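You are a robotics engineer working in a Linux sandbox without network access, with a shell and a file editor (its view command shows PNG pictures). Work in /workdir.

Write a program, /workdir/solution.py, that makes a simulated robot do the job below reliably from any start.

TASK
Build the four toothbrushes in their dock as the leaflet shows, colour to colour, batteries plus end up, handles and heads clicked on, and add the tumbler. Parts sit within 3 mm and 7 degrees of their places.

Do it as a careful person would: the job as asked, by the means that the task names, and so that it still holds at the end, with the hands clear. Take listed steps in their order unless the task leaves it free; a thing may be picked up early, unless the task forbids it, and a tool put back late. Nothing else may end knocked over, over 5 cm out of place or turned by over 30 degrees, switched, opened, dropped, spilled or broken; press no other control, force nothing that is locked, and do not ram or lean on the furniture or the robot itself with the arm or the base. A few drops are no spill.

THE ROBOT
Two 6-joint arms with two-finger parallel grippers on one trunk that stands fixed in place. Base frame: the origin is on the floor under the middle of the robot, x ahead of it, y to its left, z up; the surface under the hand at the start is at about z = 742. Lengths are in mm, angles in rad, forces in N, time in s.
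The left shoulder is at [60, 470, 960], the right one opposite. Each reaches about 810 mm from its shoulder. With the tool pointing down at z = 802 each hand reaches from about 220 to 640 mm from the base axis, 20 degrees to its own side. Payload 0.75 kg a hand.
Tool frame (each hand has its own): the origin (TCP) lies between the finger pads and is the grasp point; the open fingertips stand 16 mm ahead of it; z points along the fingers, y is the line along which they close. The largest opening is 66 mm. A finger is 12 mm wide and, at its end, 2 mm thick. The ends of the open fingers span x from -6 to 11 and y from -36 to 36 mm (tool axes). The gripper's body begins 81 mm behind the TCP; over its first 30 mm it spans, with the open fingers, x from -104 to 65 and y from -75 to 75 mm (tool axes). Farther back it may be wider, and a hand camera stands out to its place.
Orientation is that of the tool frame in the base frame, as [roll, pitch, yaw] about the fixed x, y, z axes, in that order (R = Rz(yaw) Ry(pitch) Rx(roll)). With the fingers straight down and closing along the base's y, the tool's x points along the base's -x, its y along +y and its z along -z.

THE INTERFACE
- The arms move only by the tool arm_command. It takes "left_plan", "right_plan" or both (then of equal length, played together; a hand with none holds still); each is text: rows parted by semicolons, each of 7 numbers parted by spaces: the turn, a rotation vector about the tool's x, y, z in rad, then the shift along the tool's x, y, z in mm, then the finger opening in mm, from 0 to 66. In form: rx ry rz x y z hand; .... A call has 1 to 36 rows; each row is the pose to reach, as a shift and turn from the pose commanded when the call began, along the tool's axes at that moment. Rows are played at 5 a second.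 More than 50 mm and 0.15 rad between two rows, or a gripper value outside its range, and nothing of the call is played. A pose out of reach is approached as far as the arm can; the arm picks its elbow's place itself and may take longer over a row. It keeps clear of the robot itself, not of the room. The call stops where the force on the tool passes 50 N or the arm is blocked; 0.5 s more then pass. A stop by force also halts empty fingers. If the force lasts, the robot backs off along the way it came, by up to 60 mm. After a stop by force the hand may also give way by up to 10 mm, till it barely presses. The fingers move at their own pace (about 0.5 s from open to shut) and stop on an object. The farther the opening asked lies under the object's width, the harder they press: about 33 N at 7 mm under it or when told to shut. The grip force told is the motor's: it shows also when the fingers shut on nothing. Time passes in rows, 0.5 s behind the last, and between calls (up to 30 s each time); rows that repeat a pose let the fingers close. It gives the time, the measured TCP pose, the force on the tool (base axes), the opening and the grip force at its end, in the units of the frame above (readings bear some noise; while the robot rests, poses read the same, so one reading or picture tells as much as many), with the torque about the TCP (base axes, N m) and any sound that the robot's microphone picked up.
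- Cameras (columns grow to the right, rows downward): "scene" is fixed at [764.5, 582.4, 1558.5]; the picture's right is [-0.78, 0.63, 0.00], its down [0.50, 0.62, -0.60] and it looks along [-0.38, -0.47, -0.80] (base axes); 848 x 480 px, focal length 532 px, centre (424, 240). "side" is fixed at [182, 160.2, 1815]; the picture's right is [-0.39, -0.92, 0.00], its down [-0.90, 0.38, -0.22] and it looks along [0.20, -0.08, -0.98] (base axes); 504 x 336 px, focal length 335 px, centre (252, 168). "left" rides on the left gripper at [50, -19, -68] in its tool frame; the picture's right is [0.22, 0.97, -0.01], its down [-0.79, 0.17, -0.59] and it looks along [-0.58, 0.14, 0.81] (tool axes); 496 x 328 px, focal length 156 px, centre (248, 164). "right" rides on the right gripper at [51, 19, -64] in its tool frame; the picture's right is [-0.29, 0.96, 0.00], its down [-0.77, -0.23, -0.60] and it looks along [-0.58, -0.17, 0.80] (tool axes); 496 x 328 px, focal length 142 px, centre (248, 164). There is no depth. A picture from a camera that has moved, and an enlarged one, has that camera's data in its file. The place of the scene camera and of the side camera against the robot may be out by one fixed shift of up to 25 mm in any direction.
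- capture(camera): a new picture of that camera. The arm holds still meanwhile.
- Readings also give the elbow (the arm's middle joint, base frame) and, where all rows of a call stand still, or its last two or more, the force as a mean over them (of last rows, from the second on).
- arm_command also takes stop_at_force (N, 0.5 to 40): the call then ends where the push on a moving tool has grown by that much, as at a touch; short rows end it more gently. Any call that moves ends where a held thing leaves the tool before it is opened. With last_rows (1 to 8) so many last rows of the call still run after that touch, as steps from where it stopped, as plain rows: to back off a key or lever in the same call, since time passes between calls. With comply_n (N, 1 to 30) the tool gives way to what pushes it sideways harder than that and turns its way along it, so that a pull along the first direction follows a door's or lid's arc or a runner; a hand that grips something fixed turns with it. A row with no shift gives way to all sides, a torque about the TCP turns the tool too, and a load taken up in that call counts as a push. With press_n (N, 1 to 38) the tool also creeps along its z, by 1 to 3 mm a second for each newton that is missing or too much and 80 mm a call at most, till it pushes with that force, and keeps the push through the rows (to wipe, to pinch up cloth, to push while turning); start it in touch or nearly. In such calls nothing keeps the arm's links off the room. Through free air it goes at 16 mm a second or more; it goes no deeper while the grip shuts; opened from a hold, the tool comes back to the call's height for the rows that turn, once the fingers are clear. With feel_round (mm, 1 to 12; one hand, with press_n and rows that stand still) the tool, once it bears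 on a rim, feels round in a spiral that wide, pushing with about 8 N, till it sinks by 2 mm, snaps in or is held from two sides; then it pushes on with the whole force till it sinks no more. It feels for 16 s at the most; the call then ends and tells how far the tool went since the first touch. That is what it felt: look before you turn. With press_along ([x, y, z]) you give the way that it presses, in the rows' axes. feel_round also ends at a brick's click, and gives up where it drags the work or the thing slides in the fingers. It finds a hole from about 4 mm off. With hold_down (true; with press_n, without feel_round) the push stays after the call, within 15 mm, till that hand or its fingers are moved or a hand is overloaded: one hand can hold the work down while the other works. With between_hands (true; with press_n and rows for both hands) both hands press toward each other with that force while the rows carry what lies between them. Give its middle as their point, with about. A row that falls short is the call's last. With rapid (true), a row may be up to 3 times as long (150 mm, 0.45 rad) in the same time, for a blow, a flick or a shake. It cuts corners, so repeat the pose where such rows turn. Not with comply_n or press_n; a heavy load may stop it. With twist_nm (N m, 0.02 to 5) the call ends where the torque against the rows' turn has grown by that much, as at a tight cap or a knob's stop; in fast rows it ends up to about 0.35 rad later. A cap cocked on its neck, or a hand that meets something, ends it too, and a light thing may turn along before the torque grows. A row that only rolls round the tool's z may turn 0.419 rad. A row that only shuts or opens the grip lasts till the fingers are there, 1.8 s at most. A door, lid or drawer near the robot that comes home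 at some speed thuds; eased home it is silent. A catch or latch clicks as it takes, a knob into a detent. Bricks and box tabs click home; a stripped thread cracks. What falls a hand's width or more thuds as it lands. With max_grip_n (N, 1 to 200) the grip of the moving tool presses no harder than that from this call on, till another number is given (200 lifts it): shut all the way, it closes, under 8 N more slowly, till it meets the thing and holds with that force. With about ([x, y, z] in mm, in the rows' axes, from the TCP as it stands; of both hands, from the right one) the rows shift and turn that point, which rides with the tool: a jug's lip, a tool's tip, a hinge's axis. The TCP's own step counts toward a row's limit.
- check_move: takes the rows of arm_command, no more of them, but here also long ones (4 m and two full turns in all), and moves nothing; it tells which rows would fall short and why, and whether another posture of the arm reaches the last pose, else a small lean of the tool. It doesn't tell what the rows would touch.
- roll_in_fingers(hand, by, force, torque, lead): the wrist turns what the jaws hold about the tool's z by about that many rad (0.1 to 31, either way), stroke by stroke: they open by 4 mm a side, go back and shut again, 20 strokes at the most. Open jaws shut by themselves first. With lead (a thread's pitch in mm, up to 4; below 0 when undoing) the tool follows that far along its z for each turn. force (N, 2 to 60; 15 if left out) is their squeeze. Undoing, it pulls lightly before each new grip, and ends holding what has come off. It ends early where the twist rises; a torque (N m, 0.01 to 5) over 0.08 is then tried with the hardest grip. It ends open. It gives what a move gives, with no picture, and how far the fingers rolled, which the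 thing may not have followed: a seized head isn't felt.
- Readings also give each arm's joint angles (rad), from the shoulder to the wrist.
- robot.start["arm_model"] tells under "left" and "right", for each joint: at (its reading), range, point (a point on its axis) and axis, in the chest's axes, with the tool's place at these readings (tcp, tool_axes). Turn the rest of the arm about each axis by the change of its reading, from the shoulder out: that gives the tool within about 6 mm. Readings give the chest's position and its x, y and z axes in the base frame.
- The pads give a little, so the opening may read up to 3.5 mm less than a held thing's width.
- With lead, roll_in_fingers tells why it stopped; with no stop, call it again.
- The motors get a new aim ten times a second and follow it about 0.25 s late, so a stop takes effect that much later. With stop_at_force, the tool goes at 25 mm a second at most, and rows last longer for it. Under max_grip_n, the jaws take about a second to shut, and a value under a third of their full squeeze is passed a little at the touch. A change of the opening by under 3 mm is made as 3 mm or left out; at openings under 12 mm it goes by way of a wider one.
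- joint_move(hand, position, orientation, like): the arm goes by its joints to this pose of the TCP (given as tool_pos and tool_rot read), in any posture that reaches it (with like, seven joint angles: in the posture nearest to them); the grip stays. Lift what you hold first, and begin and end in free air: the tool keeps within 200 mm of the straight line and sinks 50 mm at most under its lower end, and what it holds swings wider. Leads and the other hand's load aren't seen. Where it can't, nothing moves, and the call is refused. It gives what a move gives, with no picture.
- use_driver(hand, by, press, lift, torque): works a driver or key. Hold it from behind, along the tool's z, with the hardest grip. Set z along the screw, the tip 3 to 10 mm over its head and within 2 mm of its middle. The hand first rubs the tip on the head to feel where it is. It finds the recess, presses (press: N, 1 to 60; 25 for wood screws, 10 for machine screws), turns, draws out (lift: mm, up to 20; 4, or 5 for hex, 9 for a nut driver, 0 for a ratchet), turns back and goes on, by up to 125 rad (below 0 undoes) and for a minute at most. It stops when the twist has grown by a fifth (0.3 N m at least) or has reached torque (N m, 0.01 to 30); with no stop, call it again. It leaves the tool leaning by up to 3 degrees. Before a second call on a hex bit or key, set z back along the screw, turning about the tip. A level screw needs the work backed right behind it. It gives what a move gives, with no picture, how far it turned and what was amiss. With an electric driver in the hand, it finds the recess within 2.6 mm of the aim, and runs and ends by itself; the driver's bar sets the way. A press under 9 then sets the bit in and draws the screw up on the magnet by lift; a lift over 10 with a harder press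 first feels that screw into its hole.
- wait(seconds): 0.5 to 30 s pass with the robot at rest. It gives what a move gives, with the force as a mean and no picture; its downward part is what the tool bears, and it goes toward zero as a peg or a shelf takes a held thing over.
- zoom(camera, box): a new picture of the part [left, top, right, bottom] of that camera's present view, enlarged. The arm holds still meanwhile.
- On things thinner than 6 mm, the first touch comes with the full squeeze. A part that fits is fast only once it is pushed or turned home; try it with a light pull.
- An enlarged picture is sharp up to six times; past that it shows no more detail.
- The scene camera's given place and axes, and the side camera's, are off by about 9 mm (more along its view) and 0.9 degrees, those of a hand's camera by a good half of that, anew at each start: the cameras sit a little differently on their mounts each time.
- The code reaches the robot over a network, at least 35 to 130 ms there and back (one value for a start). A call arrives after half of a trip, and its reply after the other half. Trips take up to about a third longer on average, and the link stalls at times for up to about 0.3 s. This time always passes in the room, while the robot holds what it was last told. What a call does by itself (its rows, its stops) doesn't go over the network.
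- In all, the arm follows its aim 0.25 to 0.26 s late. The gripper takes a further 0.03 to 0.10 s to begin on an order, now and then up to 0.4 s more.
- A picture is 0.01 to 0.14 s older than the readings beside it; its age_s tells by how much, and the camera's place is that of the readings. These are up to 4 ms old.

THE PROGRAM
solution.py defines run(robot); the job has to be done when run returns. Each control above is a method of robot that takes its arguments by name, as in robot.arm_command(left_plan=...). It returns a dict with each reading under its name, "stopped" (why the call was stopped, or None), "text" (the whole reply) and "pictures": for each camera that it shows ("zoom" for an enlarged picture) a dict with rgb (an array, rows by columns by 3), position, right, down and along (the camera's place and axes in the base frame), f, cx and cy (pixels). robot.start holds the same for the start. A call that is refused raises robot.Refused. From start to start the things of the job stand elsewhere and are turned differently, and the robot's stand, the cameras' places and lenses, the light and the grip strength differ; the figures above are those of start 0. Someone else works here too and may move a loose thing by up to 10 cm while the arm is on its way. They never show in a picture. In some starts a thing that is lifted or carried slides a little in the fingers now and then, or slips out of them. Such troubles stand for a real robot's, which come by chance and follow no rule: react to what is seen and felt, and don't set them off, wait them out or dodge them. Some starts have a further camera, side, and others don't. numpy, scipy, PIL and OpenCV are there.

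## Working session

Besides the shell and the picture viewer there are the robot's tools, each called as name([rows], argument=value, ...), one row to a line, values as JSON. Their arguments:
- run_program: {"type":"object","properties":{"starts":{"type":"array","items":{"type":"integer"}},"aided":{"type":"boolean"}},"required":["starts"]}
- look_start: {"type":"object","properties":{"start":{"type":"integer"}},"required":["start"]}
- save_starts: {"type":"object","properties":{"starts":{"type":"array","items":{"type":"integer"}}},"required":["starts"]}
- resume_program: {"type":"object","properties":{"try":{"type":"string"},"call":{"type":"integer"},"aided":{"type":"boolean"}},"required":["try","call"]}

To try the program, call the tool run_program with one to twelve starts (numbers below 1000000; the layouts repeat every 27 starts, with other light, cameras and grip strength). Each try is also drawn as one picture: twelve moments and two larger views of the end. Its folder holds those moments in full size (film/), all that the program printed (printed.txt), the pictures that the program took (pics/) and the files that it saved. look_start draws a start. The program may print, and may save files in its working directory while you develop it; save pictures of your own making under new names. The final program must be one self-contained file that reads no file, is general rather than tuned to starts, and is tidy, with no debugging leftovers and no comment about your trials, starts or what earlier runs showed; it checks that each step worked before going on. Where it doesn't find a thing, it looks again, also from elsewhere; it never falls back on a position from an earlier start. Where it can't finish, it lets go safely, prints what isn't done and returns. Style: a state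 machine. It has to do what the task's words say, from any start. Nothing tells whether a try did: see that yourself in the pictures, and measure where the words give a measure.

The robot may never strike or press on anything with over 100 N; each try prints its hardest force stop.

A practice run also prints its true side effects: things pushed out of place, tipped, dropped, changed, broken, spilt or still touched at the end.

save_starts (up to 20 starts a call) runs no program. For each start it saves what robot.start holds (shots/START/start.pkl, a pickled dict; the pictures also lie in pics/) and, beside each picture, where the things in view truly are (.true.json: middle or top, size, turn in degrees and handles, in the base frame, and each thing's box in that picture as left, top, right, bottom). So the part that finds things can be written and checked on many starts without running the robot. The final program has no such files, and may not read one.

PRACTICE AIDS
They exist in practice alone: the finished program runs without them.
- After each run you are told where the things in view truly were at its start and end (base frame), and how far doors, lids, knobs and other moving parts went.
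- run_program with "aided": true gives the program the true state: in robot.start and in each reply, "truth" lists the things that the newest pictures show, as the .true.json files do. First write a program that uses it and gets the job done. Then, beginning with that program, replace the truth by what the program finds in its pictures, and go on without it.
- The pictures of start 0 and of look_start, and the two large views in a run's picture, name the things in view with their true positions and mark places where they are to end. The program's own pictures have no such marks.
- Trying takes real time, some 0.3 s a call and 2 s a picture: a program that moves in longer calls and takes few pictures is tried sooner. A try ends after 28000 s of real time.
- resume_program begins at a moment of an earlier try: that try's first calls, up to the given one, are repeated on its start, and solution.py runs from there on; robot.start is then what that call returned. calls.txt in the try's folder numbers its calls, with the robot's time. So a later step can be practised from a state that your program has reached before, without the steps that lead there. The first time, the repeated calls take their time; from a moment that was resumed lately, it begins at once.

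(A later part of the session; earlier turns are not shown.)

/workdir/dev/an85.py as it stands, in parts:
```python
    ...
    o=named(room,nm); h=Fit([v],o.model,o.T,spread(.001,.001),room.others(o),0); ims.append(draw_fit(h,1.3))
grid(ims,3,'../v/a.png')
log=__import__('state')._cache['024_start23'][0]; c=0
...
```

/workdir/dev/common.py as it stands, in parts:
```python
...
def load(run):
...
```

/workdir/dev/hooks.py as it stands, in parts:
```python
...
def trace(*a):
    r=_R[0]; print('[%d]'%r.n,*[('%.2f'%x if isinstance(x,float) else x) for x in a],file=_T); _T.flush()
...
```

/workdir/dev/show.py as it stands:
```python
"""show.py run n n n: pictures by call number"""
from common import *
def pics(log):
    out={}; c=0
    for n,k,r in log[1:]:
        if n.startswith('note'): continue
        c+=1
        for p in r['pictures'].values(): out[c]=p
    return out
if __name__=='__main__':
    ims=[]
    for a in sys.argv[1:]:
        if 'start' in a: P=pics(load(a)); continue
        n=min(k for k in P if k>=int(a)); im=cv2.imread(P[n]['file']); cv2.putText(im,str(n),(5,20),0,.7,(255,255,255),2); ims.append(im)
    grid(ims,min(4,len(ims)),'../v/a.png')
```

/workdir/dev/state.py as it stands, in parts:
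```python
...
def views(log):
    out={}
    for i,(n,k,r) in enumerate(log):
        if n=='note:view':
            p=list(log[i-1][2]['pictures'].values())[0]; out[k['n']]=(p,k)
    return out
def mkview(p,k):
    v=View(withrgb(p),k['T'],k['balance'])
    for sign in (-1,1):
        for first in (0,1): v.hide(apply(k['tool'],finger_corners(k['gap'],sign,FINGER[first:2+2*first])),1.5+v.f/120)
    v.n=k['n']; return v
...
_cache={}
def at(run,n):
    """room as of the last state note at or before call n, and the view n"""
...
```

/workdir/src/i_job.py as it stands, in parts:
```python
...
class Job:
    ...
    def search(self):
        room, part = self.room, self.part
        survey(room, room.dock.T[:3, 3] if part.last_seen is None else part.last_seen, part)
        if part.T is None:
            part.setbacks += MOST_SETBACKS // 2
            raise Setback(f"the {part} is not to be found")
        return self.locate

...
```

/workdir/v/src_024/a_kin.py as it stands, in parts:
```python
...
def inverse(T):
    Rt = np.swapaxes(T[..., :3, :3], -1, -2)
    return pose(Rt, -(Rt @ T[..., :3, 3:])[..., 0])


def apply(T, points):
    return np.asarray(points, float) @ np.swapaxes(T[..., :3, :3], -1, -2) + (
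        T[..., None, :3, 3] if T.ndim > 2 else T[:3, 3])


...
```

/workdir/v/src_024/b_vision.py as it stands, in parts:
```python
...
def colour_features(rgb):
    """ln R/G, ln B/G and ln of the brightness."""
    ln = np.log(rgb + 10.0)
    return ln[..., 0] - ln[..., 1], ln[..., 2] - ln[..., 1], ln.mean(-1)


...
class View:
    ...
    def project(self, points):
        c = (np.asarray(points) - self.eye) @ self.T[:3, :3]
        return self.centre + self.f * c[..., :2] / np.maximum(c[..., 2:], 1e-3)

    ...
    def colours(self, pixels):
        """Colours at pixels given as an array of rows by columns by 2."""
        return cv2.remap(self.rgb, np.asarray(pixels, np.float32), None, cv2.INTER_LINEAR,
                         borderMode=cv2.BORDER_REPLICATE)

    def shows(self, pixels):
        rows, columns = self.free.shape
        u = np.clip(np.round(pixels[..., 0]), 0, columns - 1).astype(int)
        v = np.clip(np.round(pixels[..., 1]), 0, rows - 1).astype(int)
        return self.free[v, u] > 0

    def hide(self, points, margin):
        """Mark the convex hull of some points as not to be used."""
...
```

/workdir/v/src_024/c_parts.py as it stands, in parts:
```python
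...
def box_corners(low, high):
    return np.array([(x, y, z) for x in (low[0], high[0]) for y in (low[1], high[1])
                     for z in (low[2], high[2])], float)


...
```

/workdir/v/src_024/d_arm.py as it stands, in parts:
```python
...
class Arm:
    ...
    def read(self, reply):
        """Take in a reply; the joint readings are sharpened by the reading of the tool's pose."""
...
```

View /workdir/v/a.png

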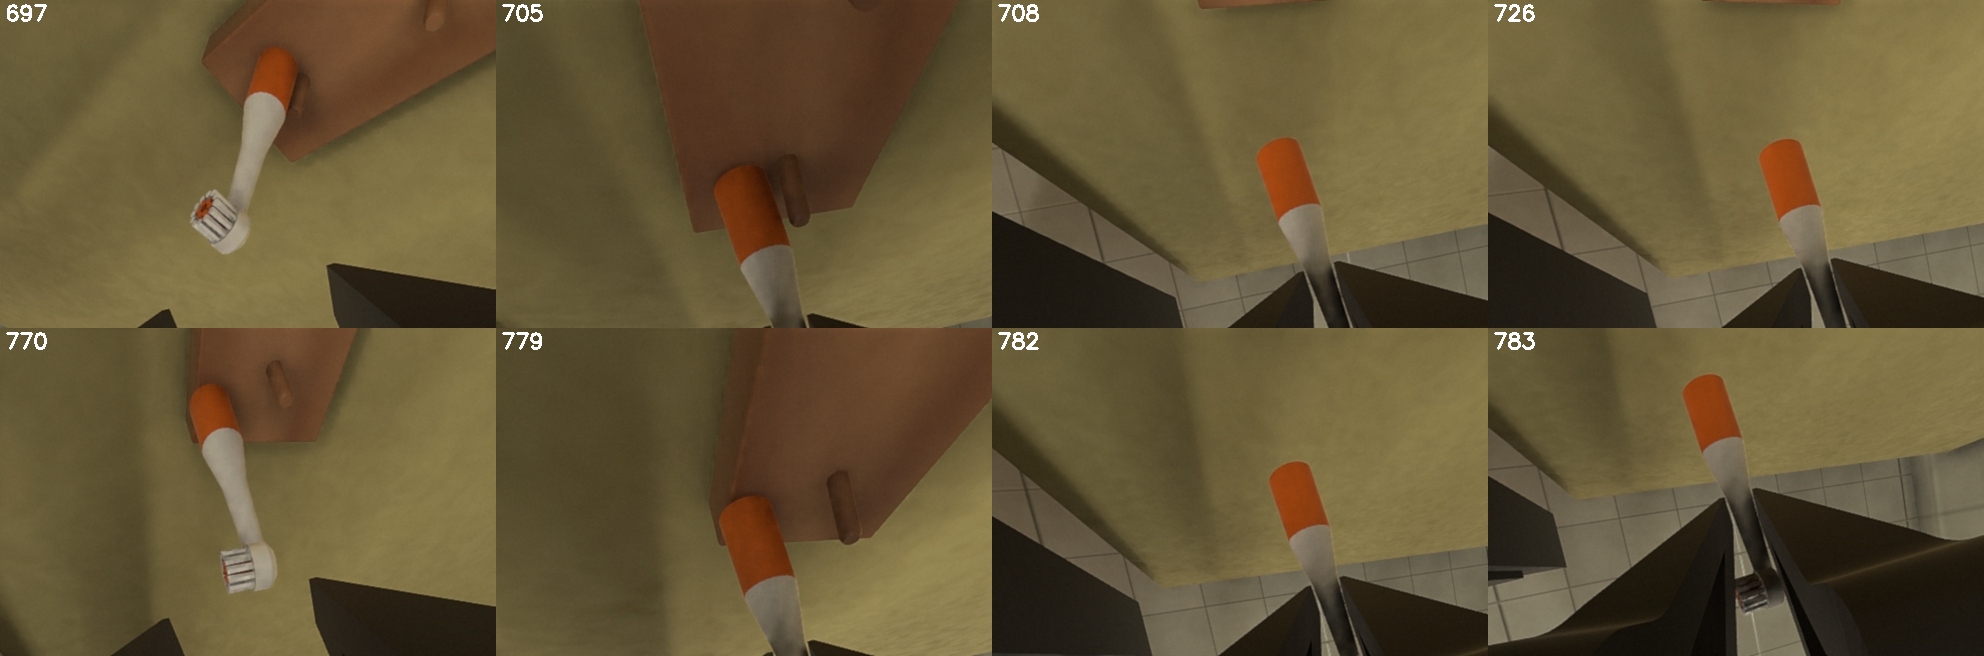

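```bash
cd /workdir/dev && grep -l "rack\|peg" an*.py; grep -h "rack" ../runs/0{18,19,21,24,25}*/trace.txt | awk '{print ($3>100)?"checked":"skipped"}' | sort | uniq -c; for f in $(grep -l "around" an5*.py an6*.py); do echo "== $f"; cat $f; done | head -90
```

```text
an27.py
an85.py
    156 checked
      7 skipped
== an54.py
import glob,re,sys,collections,numpy as np
V=collections.defaultdict(list); C=collections.defaultdict(list)
for d in glob.glob('/workdir/runs/%s*'%sys.argv[1]):
    st=None
    for l in open(d+'/trace.txt'):
        w=l.split()
        if len(w)<2: continue
        if w[1]=='STATE': st=w[2]
        if w[1]=='close':
            m=re.search(r'(\w+) (\d\.\d\d) (\d+) (\d\.\d\d)',l)
            if st=='verify': V[m[1]].append((float(m[2]),int(m[3])))
            if st in('look_around','search') and float(m[4])>.62: C[m[1]].append((int(m[3]),float(m[4])))
for k in V: print('verify',k,len(V[k]),sorted(V[k])[:9])
for k in C: print('found',k,len(C[k]),sorted(C[k])[:9],sorted(x[1] for x in C[k])[:8])
== an64.py
from state import *
import collections,state
out=pickle.load(open('/tmp/col.pkl','rb')); rows=[]
for d in sorted(glob.glob('/workdir/runs/01[457]*')):
    run=d.split('/')[-1]; room,_=at(run,1); log,arms,V=state._cache[run]; last=int([l for l in open(d+'/trace.txt') if 'look_around' in l][0][1:].split(']')[0])
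    for arm in arms:
        W=[];G=[]
        for n,(p,k) in V.items():
            if n<=last and k['side']==arm.side:
                v=mkview(p,k); eye=apply(inverse(room.dock.T),v.eye); T=room.dock.T
                f=Fit([v],room.dock.model,T,spread(20,5,about=eye),search=25)
                if f.share<.7: continue
                px=np.stack(np.meshgrid(np.arange(0,496,3.),np.arange(0,328,3.)),-1).reshape(-1,2); px=px[v.shows(px)]
                _,m,sh,_=cast(v.eye,v.rays(px),placed(room.dock.model,f.T)); c=v.colours(px[None])[0]
                W.append(c[(m==WHITE)&(sh>0)]); G.append(c[m==GREY])
        ab=lambda c:np.median(np.c_[colour_features(np.vstack(c))[:2]],0) if len(c) and sum(map(len,c)) else np.full(2,np.nan)
        mine=[o for o in out if o[0]==run and np.allclose(o[7],arm.balance)]
        rows.append(np.r_[ab(W),ab(G),np.concatenate([ab([o[3][o[4]==m] for o in mine]) for m in (WHITE,ORANGE,GREEN,PURPLE,BLUE,BLACK)])])
    state._cache.clear()
R=np.array(rows); np.save('/tmp/R.npy',R)
print('ring plate white orange green purple blue black'); print(np.nanmean(R,0)); print(np.nanstd(R,0)); print('by ring',np.nanstd(R-np.tile(R[:,:2],8),0)); print('by plate',np.nanstd(R-np.tile(R[:,2:4],8),0)); print(np.nanmin(R,0));print(np.nanmax(R,0))
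```

```bash
cd /workdir && ls runs/017_start13; grep -l "peg" runs/*/*.txt runs/*/*.json 2>/dev/null | head; grep -n "def lift" -r dev/*.py | head; ls -lt dev/p_*.py | head -20; cd dev; cat > an90.py <<'EOF'
"""collect lifts of heads from the rack: (before view, after view, geometry)"""
from state import *
import state
out=[]
for d in sorted(glob.glob('/workdir/runs/01[4-7]*')):
    run=d.split('/')[-1]
    try: log=load(run)
    except Exception: continue
    c=0; first=None; last=None
    for n,k,r in log:
        if n.startswith('note'): continue
        for t in r.get('truth',[]):
            if 'peg' in t['name']:
                if last is not None and np.linalg.norm(np.subtract(t['centre'],last))>6: print(run,c,last,t['centre'],t['tilt'])
                last=t['centre']
        c+=1
EOF
python an90.py
```

```text
calls.txt
film
film.png
log.pkl
pics
printed.txt
solution.py
trace.txt
runs/024_start22/printed.txt
runs/024_start22/trace.txt
runs/025_start22/printed.txt
runs/025_start22/trace.txt
dev/inject.py:4:def lift(room,leg):
dev/p52.py:35:def lift(room, leg):
-rw-r--r-- 1 agent agent  533 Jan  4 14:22 dev/p_fix5.py
-rw-r--r-- 1 agent agent  392 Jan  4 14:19 dev/p_fix4.py
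-rw-r--r-- 1 agent agent 2497 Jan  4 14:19 dev/p_fix3.py
-rw-r--r-- 1 agent agent  245 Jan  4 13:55 dev/p_fix2.py
-rw-r--r-- 1 agent agent 9439 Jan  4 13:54 dev/p_fix1.py
-rw-r--r-- 1 agent agent  290 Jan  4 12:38 dev/p_tidy2.py
-rw-r--r-- 1 agent agent 6465 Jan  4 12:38 dev/p_tidy.py
```

```bash
cd /workdir && ls -l --time-style=full-iso dev/p52.py | cut -c24-70; ls -ld --time-style=full-iso runs/01[5-8]* | awk '{print $7,$9}' | cut -c1-8,19- | tr '\n' ' '; cd dev; cat > an90.py <<'EOF'
from state import *
import state,re
out=[]
for d in sorted(glob.glob('/workdir/runs/01[4-7]*')):
    run=d.split('/')[-1]; L=open(d+'/trace.txt').read().split('\n'); V=views(load(run))
    for i,l in enumerate(L):
        if re.search(r'\] plan .*head',l) and len(L)>i+4 and 'shut' in L[i+3] and 'inhand' in L[i+4]:
            n=int(L[i+4][1:L[i+4].index(']')]); im=cv2.imread(V[n][0]['file']); im=cv2.resize(im,(124,82)); cv2.putText(im,run[1:3]+'_'+run[9:]+' %d'%n,(2,10),0,.35,(255,255,255)); out.append(im)
print(len(out)); out+=[out[0]*0]*(-len(out)%14); cv2.imwrite('../v/a.png',np.vstack([np.hstack(out[i:i+14]) for i in range(0,len(out),14)]))
EOF
python an90.py
```

```text
t 13774 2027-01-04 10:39:58.831966348 +0000 dev
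10:35:44 runs/015_start10 10:28:36 runs/015_start11 10:31:18 runs/015_start12 10:32:55 runs/015_start13 10:29:02 runs/015_start29 10:31:39 runs/015_start30 10:27:24 runs/015_start8 10:28:20 runs/015_start9 10:58:38 runs/016_start0 11:05:59 runs/016_start1 11:03:09 runs/016_start29 11:06:49 runs/016_start4 11:40:22 runs/017_start13 11:41:56 runs/017_start29 11:38:01 runs/017_start31 11:38:06 runs/017_start32 11:38:36 runs/017_start33 11:40:32 runs/017_start34 11:51:06 runs/017_start35 11:37:52 runs/017_start36 11:39:17 runs/017_start37 11:49:58 runs/017_start38 11:38:25 runs/017_start39 11:41:00 runs/017_start40 12:09:15 runs/018_start34 12:09:55 runs/018_start35 12:08:26 runs/018_start38 12:09:46 runs/018_start54 12:10:05 runs/018_start55 12:10:10 runs/018_start56 12:11:18 runs/018_start57 12:08:39 runs/018_start58 12:09:08 runs/018_start59 12:10:29 runs/018_start60 12:08:25 runs/018_start61 12:08:04 runs/018_start62 81
```

View /workdir/v/a.png

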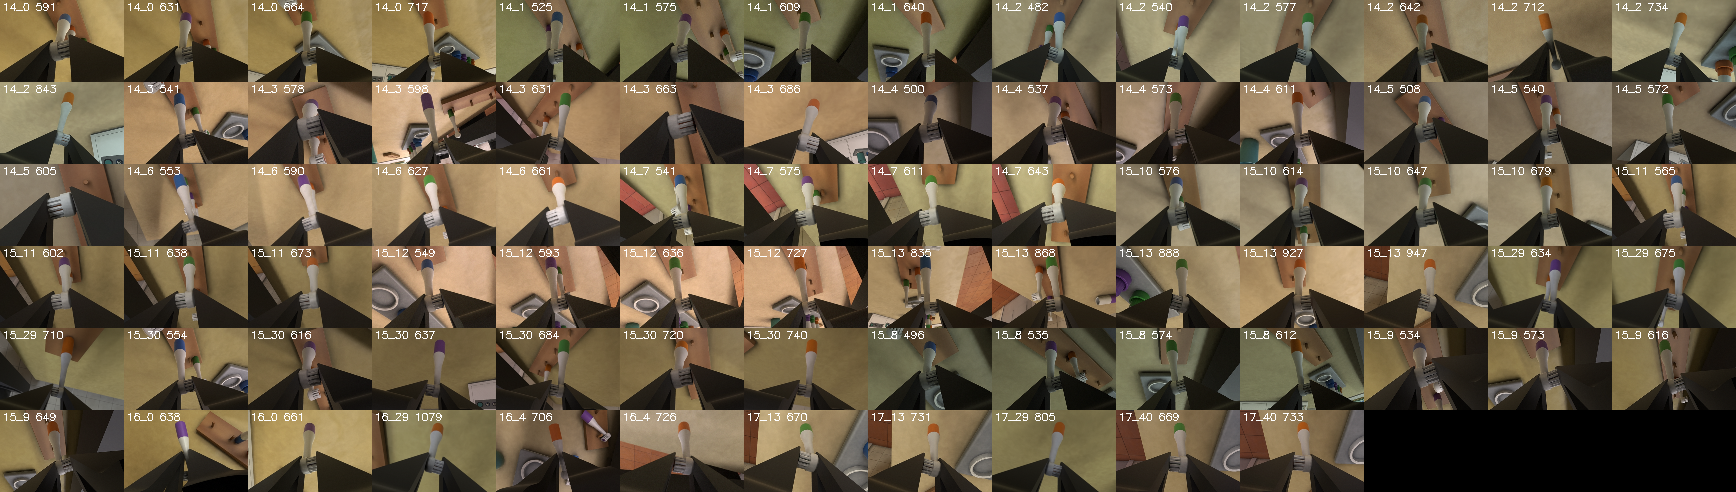

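```bash
cd /workdir/dev && sed -n 72,163p ../src/c_parts.py; cat > an91.py <<'EOF'
from state import *
import state,re
out=[]
for d in sorted(glob.glob('/workdir/runs/01[5-8]*')+glob.glob('/workdir/runs/02[145]*')):
    run=d.split('/')[-1]; L=open(d+'/trace.txt').read().split('\n')
    for i,l in enumerate(L):
        if re.search(r'\] plan .*head',l) and len(L)>i+5 and 'shut' in L[i+3] and ('inhand' in L[i+4] or 'rack' in L[i+4]):
            num=lambda s:int(s[1:s.index(']')])
            room,before=at(run,num(L[i+1])); part=room.part; T=part.T; foot=T[:3,3]
            if T[2,2]<.9 or foot[2]<room.table+6: continue
            V=state._cache[run][2]; after=mkview(*V[num(L[i+4])])
            reply=[r for n,k,r in state._cache[run][0][1:] if not n.startswith('note')][num(L[i+3])-1]
            arm=[a for a in room.arms if a.side==V[num(L[i+4])][1]['side']][0]; arm.read(reply)
            T2=V[num(L[i+4])][1]['tool']@inverse(arm.tool)@T
            span=range(-60,61,2); around=foot+[(x,y,0) for x in span for y in span]
            shown=np.ones(len(around),bool); F=[]
            for v,X in ((before,T),(after,T2)):
                v.hide(apply(X,box_corners((-12,-16,-4),(12,12,80))),0)
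                px=v.project(around); shown&=v.shows(px); F.append(np.c_[colour_features(v.colours(px[None])[0])])
            out.append((run,num(L[i+4]),(F[1]-F[0])[shown],np.linalg.norm(before.eye-after.eye)))
    state._cache.clear()
pickle.dump(out,open('/tmp/rack.pkl','wb'))
EOF
timeout 560 python an91.py; cat > an92.py <<'EOF'
from state import *
out=pickle.load(open('/tmp/rack.pkl','rb')); print(len(out),sorted(len(o[2]) for o in out)[:10],np.percentile([o[3] for o in out],[50,90,100]))
for th in ((.08,.16,.5),(.08,.16,.25),(.06,.1,.2),(.12,.2,.3)):
    r=sorted([(round(float((abs(o[2])>th).any(1).mean()),2),o[0][1:],o[1]) for o in out])[::-1]; print(th,r[:7],r[len(r)//2][0])
    r=sorted([(round(float((abs(o[2]-np.median(o[2],0)*(0,0,1))>th).any(1).mean()),2),o[0][1:],o[1]) for o in out])[::-1]; print('   ',r[:7],r[len(r)//2][0])
EOF
python an92.py
```

```text
# Per kind: the height of its most telling patch of colour, how it lies (height of that point
# and tilt in degrees) and spheres along its axis (height, radius) that stand for its bulk.
MARK = {"barrel": 24.0, "battery": 20.0, "handle": 49.0, "head": 10.0, "tumbler": 42.0}
LYING = {"barrel": (13.4, 90), "battery": (7.2, 90), "handle": (12.6, 92.5), "head": (7.0, 90),
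         "tumbler": (24.6, 85.3)}
BULK = {"barrel": [(12, 14), (26, 15), (36, 13.5)],
        "battery": [(8, 8), (20, 8), (32, 8), (45, 9)],
        "handle": [(10, 15), (24, 14.5), (40, 14), (56, 13.5), (70, 12.5), (87, 5), (95, 4.5)],
        "head": [(6, 8.5), (17, 8), (29, 6.5), (40, 5), (49, 5), (58, 5), (66, 11.5)],
        "tumbler": [(20, 25), (40, 26.5), (62, 31)]}
RACK_TOP = 12.5
# Per kind, in the leaflet's order: the height of its foot in the dock, and how deep it goes in.
HOMES = {"barrel": (16.7, 18.8), "battery": (24.7, 37.0), "handle": (53.8, 8.0),
         "head": (134.8, 17.0), "tumbler": (16.0, 10.0)}
HOSTS = {"battery": "barrel", "handle": "barrel", "head": "handle"}
CLICKING = {"handle": 1.5, "head": 6.5}  # how far above their places they rest before the click


class Part:
    """One part of the set and what is known of it."""

    def __init__(self, kind, colour, scale, seat):
        self.kind, self.colour, self.scale, self.seat = kind, colour, scale, seat
        self.model = part_model(kind, colour, scale)
        self.mark = np.array([0, 0, MARK[kind] * scale])
        self.bulk = np.array([(0, 0, z, r) for z, r in BULK[kind]]) * scale
        self.home = pose(p=np.array([SEATS[seat], 0, HOMES[kind][0]]) * scale)
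        self.depth = HOMES[kind][1] * scale
        self.T = None  # its pose, while that is known and it is not in a hand
        self.last_seen = None
        self.in_dock = self.clicked = self.done = False
        self.setbacks = 0
        self.failed_turns = []  # how the tool was turned in grips that did not work

    def __str__(self):
        return f"{COLOUR_NAMES[self.colour]} {self.kind}" if self.colour <= BLUE else self.kind

    def spheres(self, T):
        return np.c_[apply(T, self.bulk[:, :3]), self.bulk[:, 3]]

    def middle(self):
        return apply(self.T, self.bulk[:, :3].mean(0))

    def away_from(self, spot):
        return np.inf if self.last_seen is None else np.linalg.norm(self.last_seen - spot)

    def sits(self, offset):
        """Whether the part is home, given its pose as seen from its place."""
        shift, turn = offset[:3, 3], log_rot(offset[:3, :3])
        heard = self.clicked or self.kind not in CLICKING
        highest = 2.2 if heard else 0.8 if self.setbacks > 1 else -np.inf
        return (np.hypot(*shift[:2]) < 3 and shift[2] < highest
                and np.linalg.norm(turn if self.kind == "head" else offset[:2, 2]) < math.radians(5))

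    def resting(self, lying, heading, floor, roll=0.0):
        """Its pose on a floor of that height, with the mark above the origin."""
        if not lying:
            return pose(axis_rot(2, heading), [0, 0, floor])
        height, tilt = LYING[self.kind]
        R = axis_rot(2, heading) @ axis_rot(1, math.radians(tilt)) @ axis_rot(2, roll)
        return pose(R, UP * (floor + height * self.scale) - R @ self.mark)


class Dock:
    def __init__(self, colours, scale, T):
        self.colours, self.scale, self.T = colours, scale, T
        self.model = dock_model(colours, scale)

    def parts(self):
        """The parts that belong in it, in the order of building."""
        own = {"battery": BLACK, "tumbler": TEAL}
        return [Part(kind, own.get(kind) or self.colours[seat], self.scale, seat)
                for kind in HOMES for seat in ((4,) if kind == "tumbler" else (3, 2, 1, 0))]

    def reversed(self):
        """The dock that has the same sockets, but its ring at their other end."""
        middle = (SEATS[0] + SEATS[3]) / 2 * self.scale
        return Dock(self.colours[::-1], self.scale, self.T @ pose(axis_rot(2, np.pi), (2 * middle, 0, 0)))

    def corners(self):
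        return apply(self.T, box_corners((-150, -44, 0), (150, 44, 25)) * self.scale)


def box_corners(low, high):
    return np.array([(x, y, z) for x in (low[0], high[0]) for y in (low[1], high[1])
                     for z in (low[2], high[2])], float)


def box_distance(points, low, high):
    """Signed distance of points from a box."""
    out = np.maximum(np.asarray(low) - points, points - np.asarray(high))
    return np.sqrt((np.maximum(out, 0) ** 2).sum(-1)) + np.minimum(out.max(-1), 0)
227 [89, 115, 137, 220, 573, 577, 604, 623, 627, 653] [ 3.84  6.1  12.04]
(0.08, 0.16, 0.5) [(0.36, '15_start29', 710), (0.19, '18_start56', 598), (0.17, '21_start22', 658), (0.16, '25_start56', 577), (0.09, '24_start17', 681), (0.08, '15_start29', 634), (0.07, '18_start56', 556)] 0.0
    [(0.36, '15_start29', 710), (0.18, '18_start56', 598), (0.17, '21_start22', 658), (0.16, '25_start56', 577), (0.08, '15_start29', 634), (0.07, '18_start56', 556), (0.07, '15_start11', 602)] 0.0
(0.08, 0.16, 0.25) [(1.0, '24_start17', 681), (0.37, '15_start29', 710), (0.25, '18_start56', 598), (0.22, '25_start56', 577), (0.22, '21_start22', 658), (0.14, '25_start23', 696), (0.1, '18_start56', 556)] 0.01
    [(0.36, '15_start29', 710), (0.23, '18_start56', 598), (0.22, '25_start56', 577), (0.22, '21_start22', 658), (0.1, '15_start29', 634), (0.09, '18_start56', 556), (0.07, '18_start57', 558)] 0.01
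(0.06, 0.1, 0.2) [(1.0, '24_start17', 681), (0.4, '15_start8', 535), (0.39, '15_start29', 710), (0.32, '25_start23', 696), (0.27, '18_start56', 598), (0.25, '25_start56', 577), (0.25, '24_start23', 647)] 0.03
    [(0.37, '15_start29', 710), (0.26, '18_start56', 598), (0.24, '25_start56', 577), (0.24, '21_start22', 658), (0.11, '15_start29', 634), (0.1, '21_start22', 575), (0.1, '18_start57', 558)] 0.02
(0.12, 0.2, 0.3) [(0.87, '24_start17', 681), (0.36, '15_start29', 710), (0.19, '18_start56', 598), (0.18, '21_start22', 658), (0.16, '25_start56', 577), (0.08, '15_start29', 634), (0.07, '18_start57', 558)] 0.01
    [(0.36, '15_start29', 710), (0.18, '21_start22', 658), (0.18, '18_start56', 598), (0.15, '25_start56', 577), (0.08, '15_start29', 634), (0.07, '16_start29', 1005), (0.06, '18_start56', 556)] 0.01
```

```bash
cd /workdir/dev && python show.py 015_start29 704 710 018_start56 590 598 025_start56 569 577 021_start22 649 658; grep -h "rack" ../runs/018_start56/trace.txt ../runs/025_start56/trace.txt | cut -c1-120
```

```text
[510]   rack 953 [17.65 17.76 20.14 22.98 24.84 25.64 27.24 28.05 29.66 30.88 32.23 32.76 35.95]
[556]   rack 657 [36.4  34.62 33.12 35.11 38.18 41.47 43.41 44.54 45.48 45.42 43.89 44.17 45.49]
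[598]   rack 971 [33.   32.32 31.63 31.07 29.34 28.75 26.23 25.11 25.42 25.87 27.38 28.02 30.22]
[642]   rack 973 [24.7  20.1  17.25 18.75 23.46 28.37 30.95 32.05 33.81 34.62 36.03 36.75 37.21]
[493]   rack 951 [19.22 15.86 15.42 18.35 20.86 22.44 24.73 25.49 28.11 28.97 30.9  32.36 34.03]
[535]   rack 675 [32.55 31.58 33.39 34.01 35.42 35.62 35.4  36.71 37.01 37.33 37.57 38.07 39.44]
[577]   rack 973 [33.27 32.6  32.64 30.99 30.11 28.81 27.   25.78 25.06 26.62 27.5  28.47 30.41]
[617]   rack 988 [21.2  18.22 19.29 23.63 28.06 30.43 32.1  33.84 35.04 36.   36.94 37.71 38.2 ]
```

View /workdir/v/a.png

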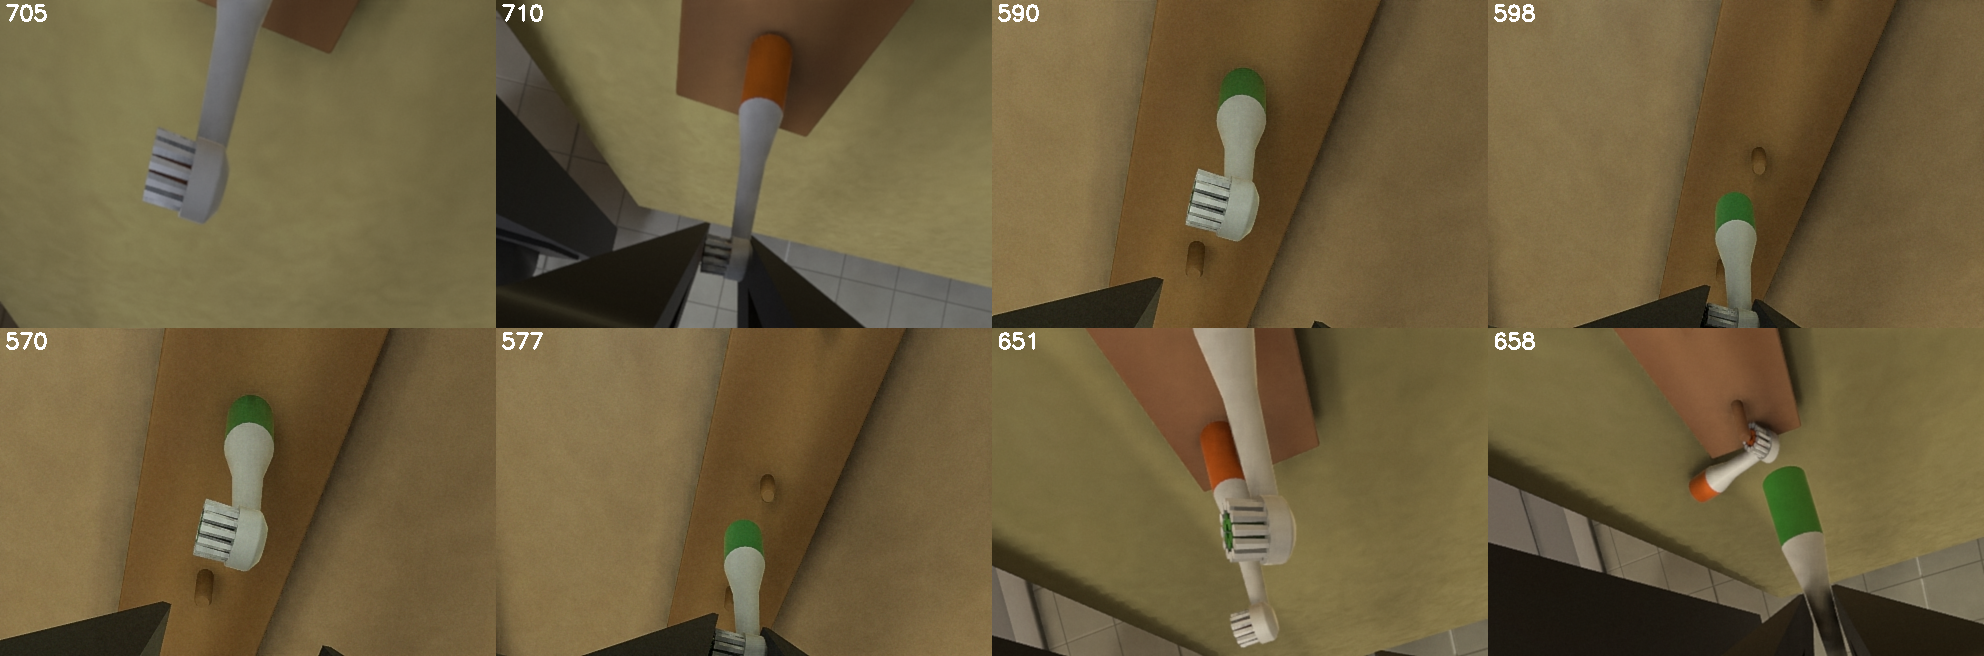

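```bash
cd /workdir && ls && wc -l src/*.py && cat dev/ed.py && cat src/h_skill.py
```

```text
dev
pics
runs
shots
solution.py
src
start0
tr.py
v
   168 src/a_kin.py
   356 src/b_vision.py
   163 src/c_parts.py
   189 src/d_arm.py
   332 src/e_room.py
   451 src/f_find.py
   178 src/g_plan.py
   253 src/h_skill.py
   248 src/i_job.py
  2338 total
def sub(path,old,new,n=1):
    path='/workdir/src/'+path; s=open(path).read(); assert s.count(old)>=1,(path,old); assert n==0 or s.count(old)==1,('many',old); open(path,'w').write(s.replace(old,new))
def cut(path,a,b,new):
    path='/workdir/src/'+path; s=open(path).read(); i=s.index(a); j=s.index(b,i) if b else len(s); open(path,'w').write(s[:i]+new+s[j:])
from g_plan import *  # DEV


# ----------------------------------------------------------------------------
# Handling: taking, carrying, setting down, putting in and pushing home
# ----------------------------------------------------------------------------

# Where a part is tried, in mm from where its place was seen: away from the shoulder, and sideways.
# A part that is lowered onto a rim slides away from the shoulder, so most tries begin short.
TRIES = [(0, 0), (-1.3, 0), (-0.8, 1.6), (-0.8, -1.6), (-2.8, 0), (1.4, 0), (-0.6, 3), (-0.6, -3)]


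def settle(arm, goal, point, tolerance):
    """Glide to a pose, and again, until a point of the tool is close enough to where it belongs."""
    for _ in range(5):
        arm.glide(goal)
        miss = apply(arm.tool, point) - apply(goal, point)
        if np.linalg.norm(miss * (1, 1, 0.4)) < tolerance:
            break
    trace("  settle", _, miss)  # DEV


def fit_in_hand(room, arm, seen_before=True):
    """See how the held part sits in the fingers, and whether it has slid."""
    part, tool = arm.held, arm.tool
    if arm.gap < EMPTY:
        raise Setback(f"the {part} has slipped out")
    view = arm.look(part.spheres(tool @ arm.grip)[:, :3], part.bulk[:, 3].max() + 12)
    others, pads = room.others(part), pose(p=PADS)

    def fit(slide=0.0, swing=0.0, freedom=1.0):
        swung = pads @ pose(axis_rot(1, swing)) @ inverse(pads) @ arm.grip
        grip = shifted(swung, -slide * tool[2, :3] * (1, 0, 1))
        prior = spread((3, 1, 3), (2, 5, 2), grip[:3, :3].T, apply(inverse(grip), pads[:3, 3]))
        return Fit([view], part.model, tool @ grip, prior / freedom ** 2, others, 5 * freedom)

    def merit(fit):
        """The farther a part seems to have moved, the more edges must speak for it."""
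        moved = np.linalg.norm(part.spheres(fit.T) - part.spheres(tool @ arm.grip), axis=1).max()
        return fit.count * (1.3 - 0.3 / max(fit.share, 0.1)) - 7 * math.sqrt(moved)

    fits = [fit(), fit(freedom=0.01)] if seen_before else [fit()]
    if fits[-1].share < 0.7:
        fits += [fit(slide, swing) for slide in (0, 4, 9, -4) for swing in np.linspace(-0.9, 0.9, 11)]
    best = max(fits, key=merit)
    trace("  inhand", fits[seen_before].share, fits[seen_before].count, best.share, twist_between(tool @ arm.grip, best.T) * [1, 1, 1, 57, 57, 57], best.count, "gap", arm.gap)  # DEV
    if best.share >= 0.4:
        arm.grip = inverse(tool) @ best.T
    elif fits[0].edges:
        raise Setback(f"the {part} does not sit in the fingers as it should")


def grasp(room, part, leg):
    """Come over a part, make sure that it is still there, and shut the fingers on it."""
    arm, grip = leg.arm, leg.grip
    room.engage(arm)
    arm.set_fingers(grip.opening)
    room.travel(arm, arm.joints_for(raised(part.T @ inverse(grip.pose), grip.rise)))
    sure, T = look_closely(room, arm, part, part.T, known=True)
    if sure is not None:
        moved = np.linalg.norm(apply(T, part.mark) - apply(part.T, part.mark))
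        turned, part.T = gap_between(T, part.T)[1], T
        if sure < 0.45 or moved > 6 or turned > 0.3:
            raise Setback(f"the {part} is no longer where it was")
    goal = part.T @ inverse(grip.pose)
    part.failed_turns.append(goal[:3, :3])
    arm.glide(raised(goal, grip.rise - 12))
    settle(arm, goal, PADS, 1.2)
    arm.set_fingers(0, 15 if part.kind == "tumbler" else 200)
    trace("  shut", arm.gap, grip.width)  # DEV
    if not max(grip.width - 5, EMPTY) < arm.gap < grip.width + 0.8:
        raise Setback(f"the fingers did not close on the {part}")
    part.failed_turns.pop()
    arm.held, arm.grip, arm.clicks = part, grip.pose, 0
    part.T, part.in_dock = None, False


def lift(room, leg):
    """Lift a part that was just taken. One that stands on a peg may jam and bring its rack along."""
    arm, part, start = leg.arm, leg.arm.held, leg.arm.tool
    T = start @ arm.grip
    foot = T[:3, 3]
    if T[2, 2] < 0.9 or foot[2] < room.table + 6:
        arm.glide(raised(start, leg.grip.rise), 10, free=False)
        return
    span = range(-40, 41, 2)
    around = foot + [(x, y, 0) for x in span for y in span if 12 < math.hypot(x, y) < 40]
    before = arm.look(around)
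    pegs = np.array([*room.uneven, foot[:2]]) - foot[:2]
    inward = np.r_[unit(pegs[np.linalg.norm(pegs, axis=1) < 200].sum(0)), 0]
    lean = exp_rot(min(0.02 + 0.02 * part.setbacks, 0.07) * np.cross(UP, inward))
    leaning = pose(lean, foot - lean @ foot) @ start
    arm.glide(raised(leaning, 4), 3, free=False)
    arm.glide(raised(leaning, leg.grip.rise), 8, free=False)
    way = apply(arm.tool, arm.grip[:3, 3]) - foot
    after = arm.look(np.vstack([around, around + way]))
    places = [(before, around)] + [(after, around + share * way) for share in np.linspace(-0.1, 1.1, 13)]
    rgb = np.array([view.colours(view.project(points)[None])[0] for view, points in places])
    shown = np.ones(len(around), bool)
    for view, points in places:
        solids = room.others(part) + placed(part.model, view.T @ inverse(arm.mount) @ arm.grip)
        shown &= view.shows(view.project(points))
        shown &= np.isinf(cast(view.eye, unit(points - view.eye), solids)[0])
    features = np.stack(colour_features(rgb[:, shown]), -1)
    changes = (features[1:] - features[0]).std(1).sum(1) if shown.sum() > 100 else np.zeros(1)
    trace("  rack", shown.sum(), changes * 100)  # DEV
    if changes.min() < 0.7 * changes[:3].min():
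        arm.glide(start, 6, free=False)
        let_go(leg)
        raise Setback(f"the {part} sticks to its peg")


def carry(room, leg, goal):
    """Bring the held part over a pose; returns that pose with the spin that suits the arm best."""
    arm, part = leg.arm, leg.arm.held
    spins = np.zeros(1) if part.kind == "head" else np.r_[spins_at(goal), spins_at(goal) + np.pi / 24]
    costs = reach_costs(room, arm, part, goal, [leg.grip._replace(pose=arm.grip), leg.grip], spins)
    shift, turn = gap_between(arm.grip, leg.grip.pose)
    costs = np.minimum(costs[0], costs[1] + (10 if shift < 5 and turn < 0.07 else np.inf))
    trace("  carry", costs.min())  # DEV
    if not np.isfinite(costs.min()):
        raise Setback(f"the {part} cannot be brought there as it is held")
    goal = goal @ pose(axis_rot(2, spins[costs.argmin()]))
    room.travel(arm, arm.joints_for(raised(goal @ inverse(arm.grip), leg.grip.rise)))
    return goal


def let_go(leg):
    arm, part = leg.arm, leg.arm.held
    part.T, arm.held = arm.tool @ arm.grip, None
    part.last_seen = part.middle()
    arm.set_fingers(leg.grip.opening)
    arm.glide(raised(arm.tool, leg.grip.rise), 10)


def set_down(room, leg):
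    """Lower the held part until the table bears it, and let go."""
    arm, part = leg.arm, leg.arm.held
    goal = carry(room, leg, leg.stop)
    arm.glide(shifted(goal @ inverse(arm.grip), 24 * UP))
    fit_in_hand(room, arm)
    arm.glide(shifted(goal @ inverse(arm.grip), 6 * UP), 5)
    for depth in (2.5, 4.5, 7.0, 10.0, 13.0):
        arm.glide(shifted(goal @ inverse(arm.grip), -depth * UP), 3, free=False)
        trace("  lower", depth, height_over(arm, goal), arm.force)  # DEV
        if height_over(arm, goal) > 1.0 - depth:
            break
    height = height_over(arm, goal)
    if height > 5:
        room.uneven.append(goal[:2, 3])
        raise Setback(f"something is in the way of the {part}")
    let_go(leg)
    part.T = shifted(part.T, -height * UP)


def height_over(arm, goal):
    return (arm.tool @ arm.grip)[2, 3] - goal[2, 3]


def see_place(room, arm, part):
    """Where the held part belongs, as this hand sees the dock and the part that takes it."""
    home = room.dock.T @ part.home
    view = arm.look(apply(home, [(0, 0, part.depth), (0, 0, 20 - part.home[2, 3])]), 45)
    model, others = room.assembly()
    fit = Fit([view], model, room.dock.T, spread((2, 2, 1), 0.4, about=part.home[:3, 3]), others, 6)
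    place = apply(fit.T, part.home[:3, 3])
    trace("  dock", fit.share, fit.count, place - home[:3, 3])  # DEV
    if fit.edges and fit.share < 0.5:
        raise Setback("the dock does not look as it did")
    for host in room.parts:
        if host.seat == part.seat and host.kind == HOSTS.get(part.kind):
            mouth = apply(inverse(host.home) @ part.home, (0, 0, part.depth))
            fit = Fit([view], host.model, fit.T @ inverse(room.dock.T) @ host.T,
                      spread((1, 1, 0.3), 0.6), room.others(host), 3)
            trace("  host", fit.share, fit.count, apply(fit.T, mouth)[:2] - place[:2])  # DEV
            if fit.share > 0.5:
                place[:2] = apply(fit.T, mouth)[:2]
    return place


def push_down(arm, goal, height, hardest):
    """Push the held part straight down, harder step by step; tells if it clicked or got that low."""
    light_touch, give, lowest = arm.aim, arm.give(arm.q), height_over(arm, goal)
    with suppress(Setback):
        for force in np.arange(4, hardest + 1, 4):
            if arm.clicks or lowest < height or arm.force[2] > HARDEST_PUSH + 2:
                break
            arm.play(np.linspace(arm.aim, light_touch + force * give, 4)[1:])
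            lowest = height_over(arm, goal)
            trace("  push", force, (arm.tool @ arm.grip)[:3, 3] - goal[:3, 3], arm.force, arm.clicks)  # DEV
        if arm.aim is not light_touch:
            arm.play(np.linspace(arm.aim, arm.neutral(), 7)[1:])
    arm.get_in_step()
    return arm.clicks > 0 or lowest < height


def put_in(room, leg):
    """Line the held part up with its place, feel it in and lower it as far as it goes.

    A part that has caught on its host may bring it along, so it is lifted only a little.
    """
    arm, part = leg.arm, leg.arm.held
    goal = carry(room, leg, room.dock.T @ part.home)
    outward = unit((goal[:3, 3] - arm.kin.shoulder) * (1, 1, 0))
    entered, caught = part.depth - (5.5 if part.kind == "head" else 3.3), False

    def above(height, offset=0.0):
        return shifted(goal @ inverse(arm.grip), offset + height * UP)

    fit_in_hand(room, arm)
    for attempt, offset in enumerate(TRIES @ np.array([outward, np.cross(UP, outward)])):
        if caught:
            arm.glide(above(part.depth + 3.5))
            fit_in_hand(room, arm)
        elif attempt in (0, 1, 2, 5):
            arm.glide(above(part.depth + (19 if part.kind == "handle" and not attempt else 11)))
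            fit_in_hand(room, arm)
            goal[:3, 3] = see_place(room, arm, part)
        settle(arm, above(part.depth + (1.5 if caught else 3.5), offset), arm.grip[:3, 3], 0.9)
        arm.glide(above(part.depth - 6, offset), 3, free=False)
        trace("  enter", attempt, (arm.tool @ arm.grip)[:3, 3] - goal[:3, 3] - part.depth * UP, arm.force)  # DEV
        begun = height_over(arm, goal) < part.depth - 1 or arm.clicks
        if begun and push_down(arm, goal, entered, 8 if attempt < 2 else 12):
            break
        caught = begun and part.kind in HOSTS
    else:
        raise Setback(f"the {part} does not go in")
    lowest = CLICKING.get(part.kind, 0.0) - 1.5
    for height in np.linspace(entered, lowest, int((entered - lowest) / 16) + 2)[1:]:
        if not arm.clicks:
            arm.glide(above(height, offset), 6, free=False)
        if height_over(arm, goal) > height + 5:
            break
    trace("  down", (arm.tool @ arm.grip)[:3, 3] - goal[:3, 3], arm.force)  # DEV
    return goal


def over_home(room, arm):
    """Whether the held part is in its place, if not all the way down."""
    offset = inverse(room.dock.T @ arm.held.home) @ arm.tool @ arm.grip
    return np.hypot(*offset[:2, 3]) < 6 and offset[2, 3] < arm.held.depth - 2 and offset[2, 2] > 0.98


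def push_home(room, arm, goal):
    """Push the held part home; if it does not get there, see that it has not been pushed off."""
    part, clicking = arm.held, arm.held.kind in CLICKING
    push_down(arm, goal, -5 if clicking and not part.clicked else 1.5, HARDEST_PUSH if clicking else 12)
    part.clicked |= arm.clicks > 0
    if not (part.clicked if clicking else height_over(arm, goal) < 3):
        fit_in_hand(room, arm)
        if not over_home(room, arm):
            raise Setback(f"the {part} has come off")
    part.in_dock = True
```

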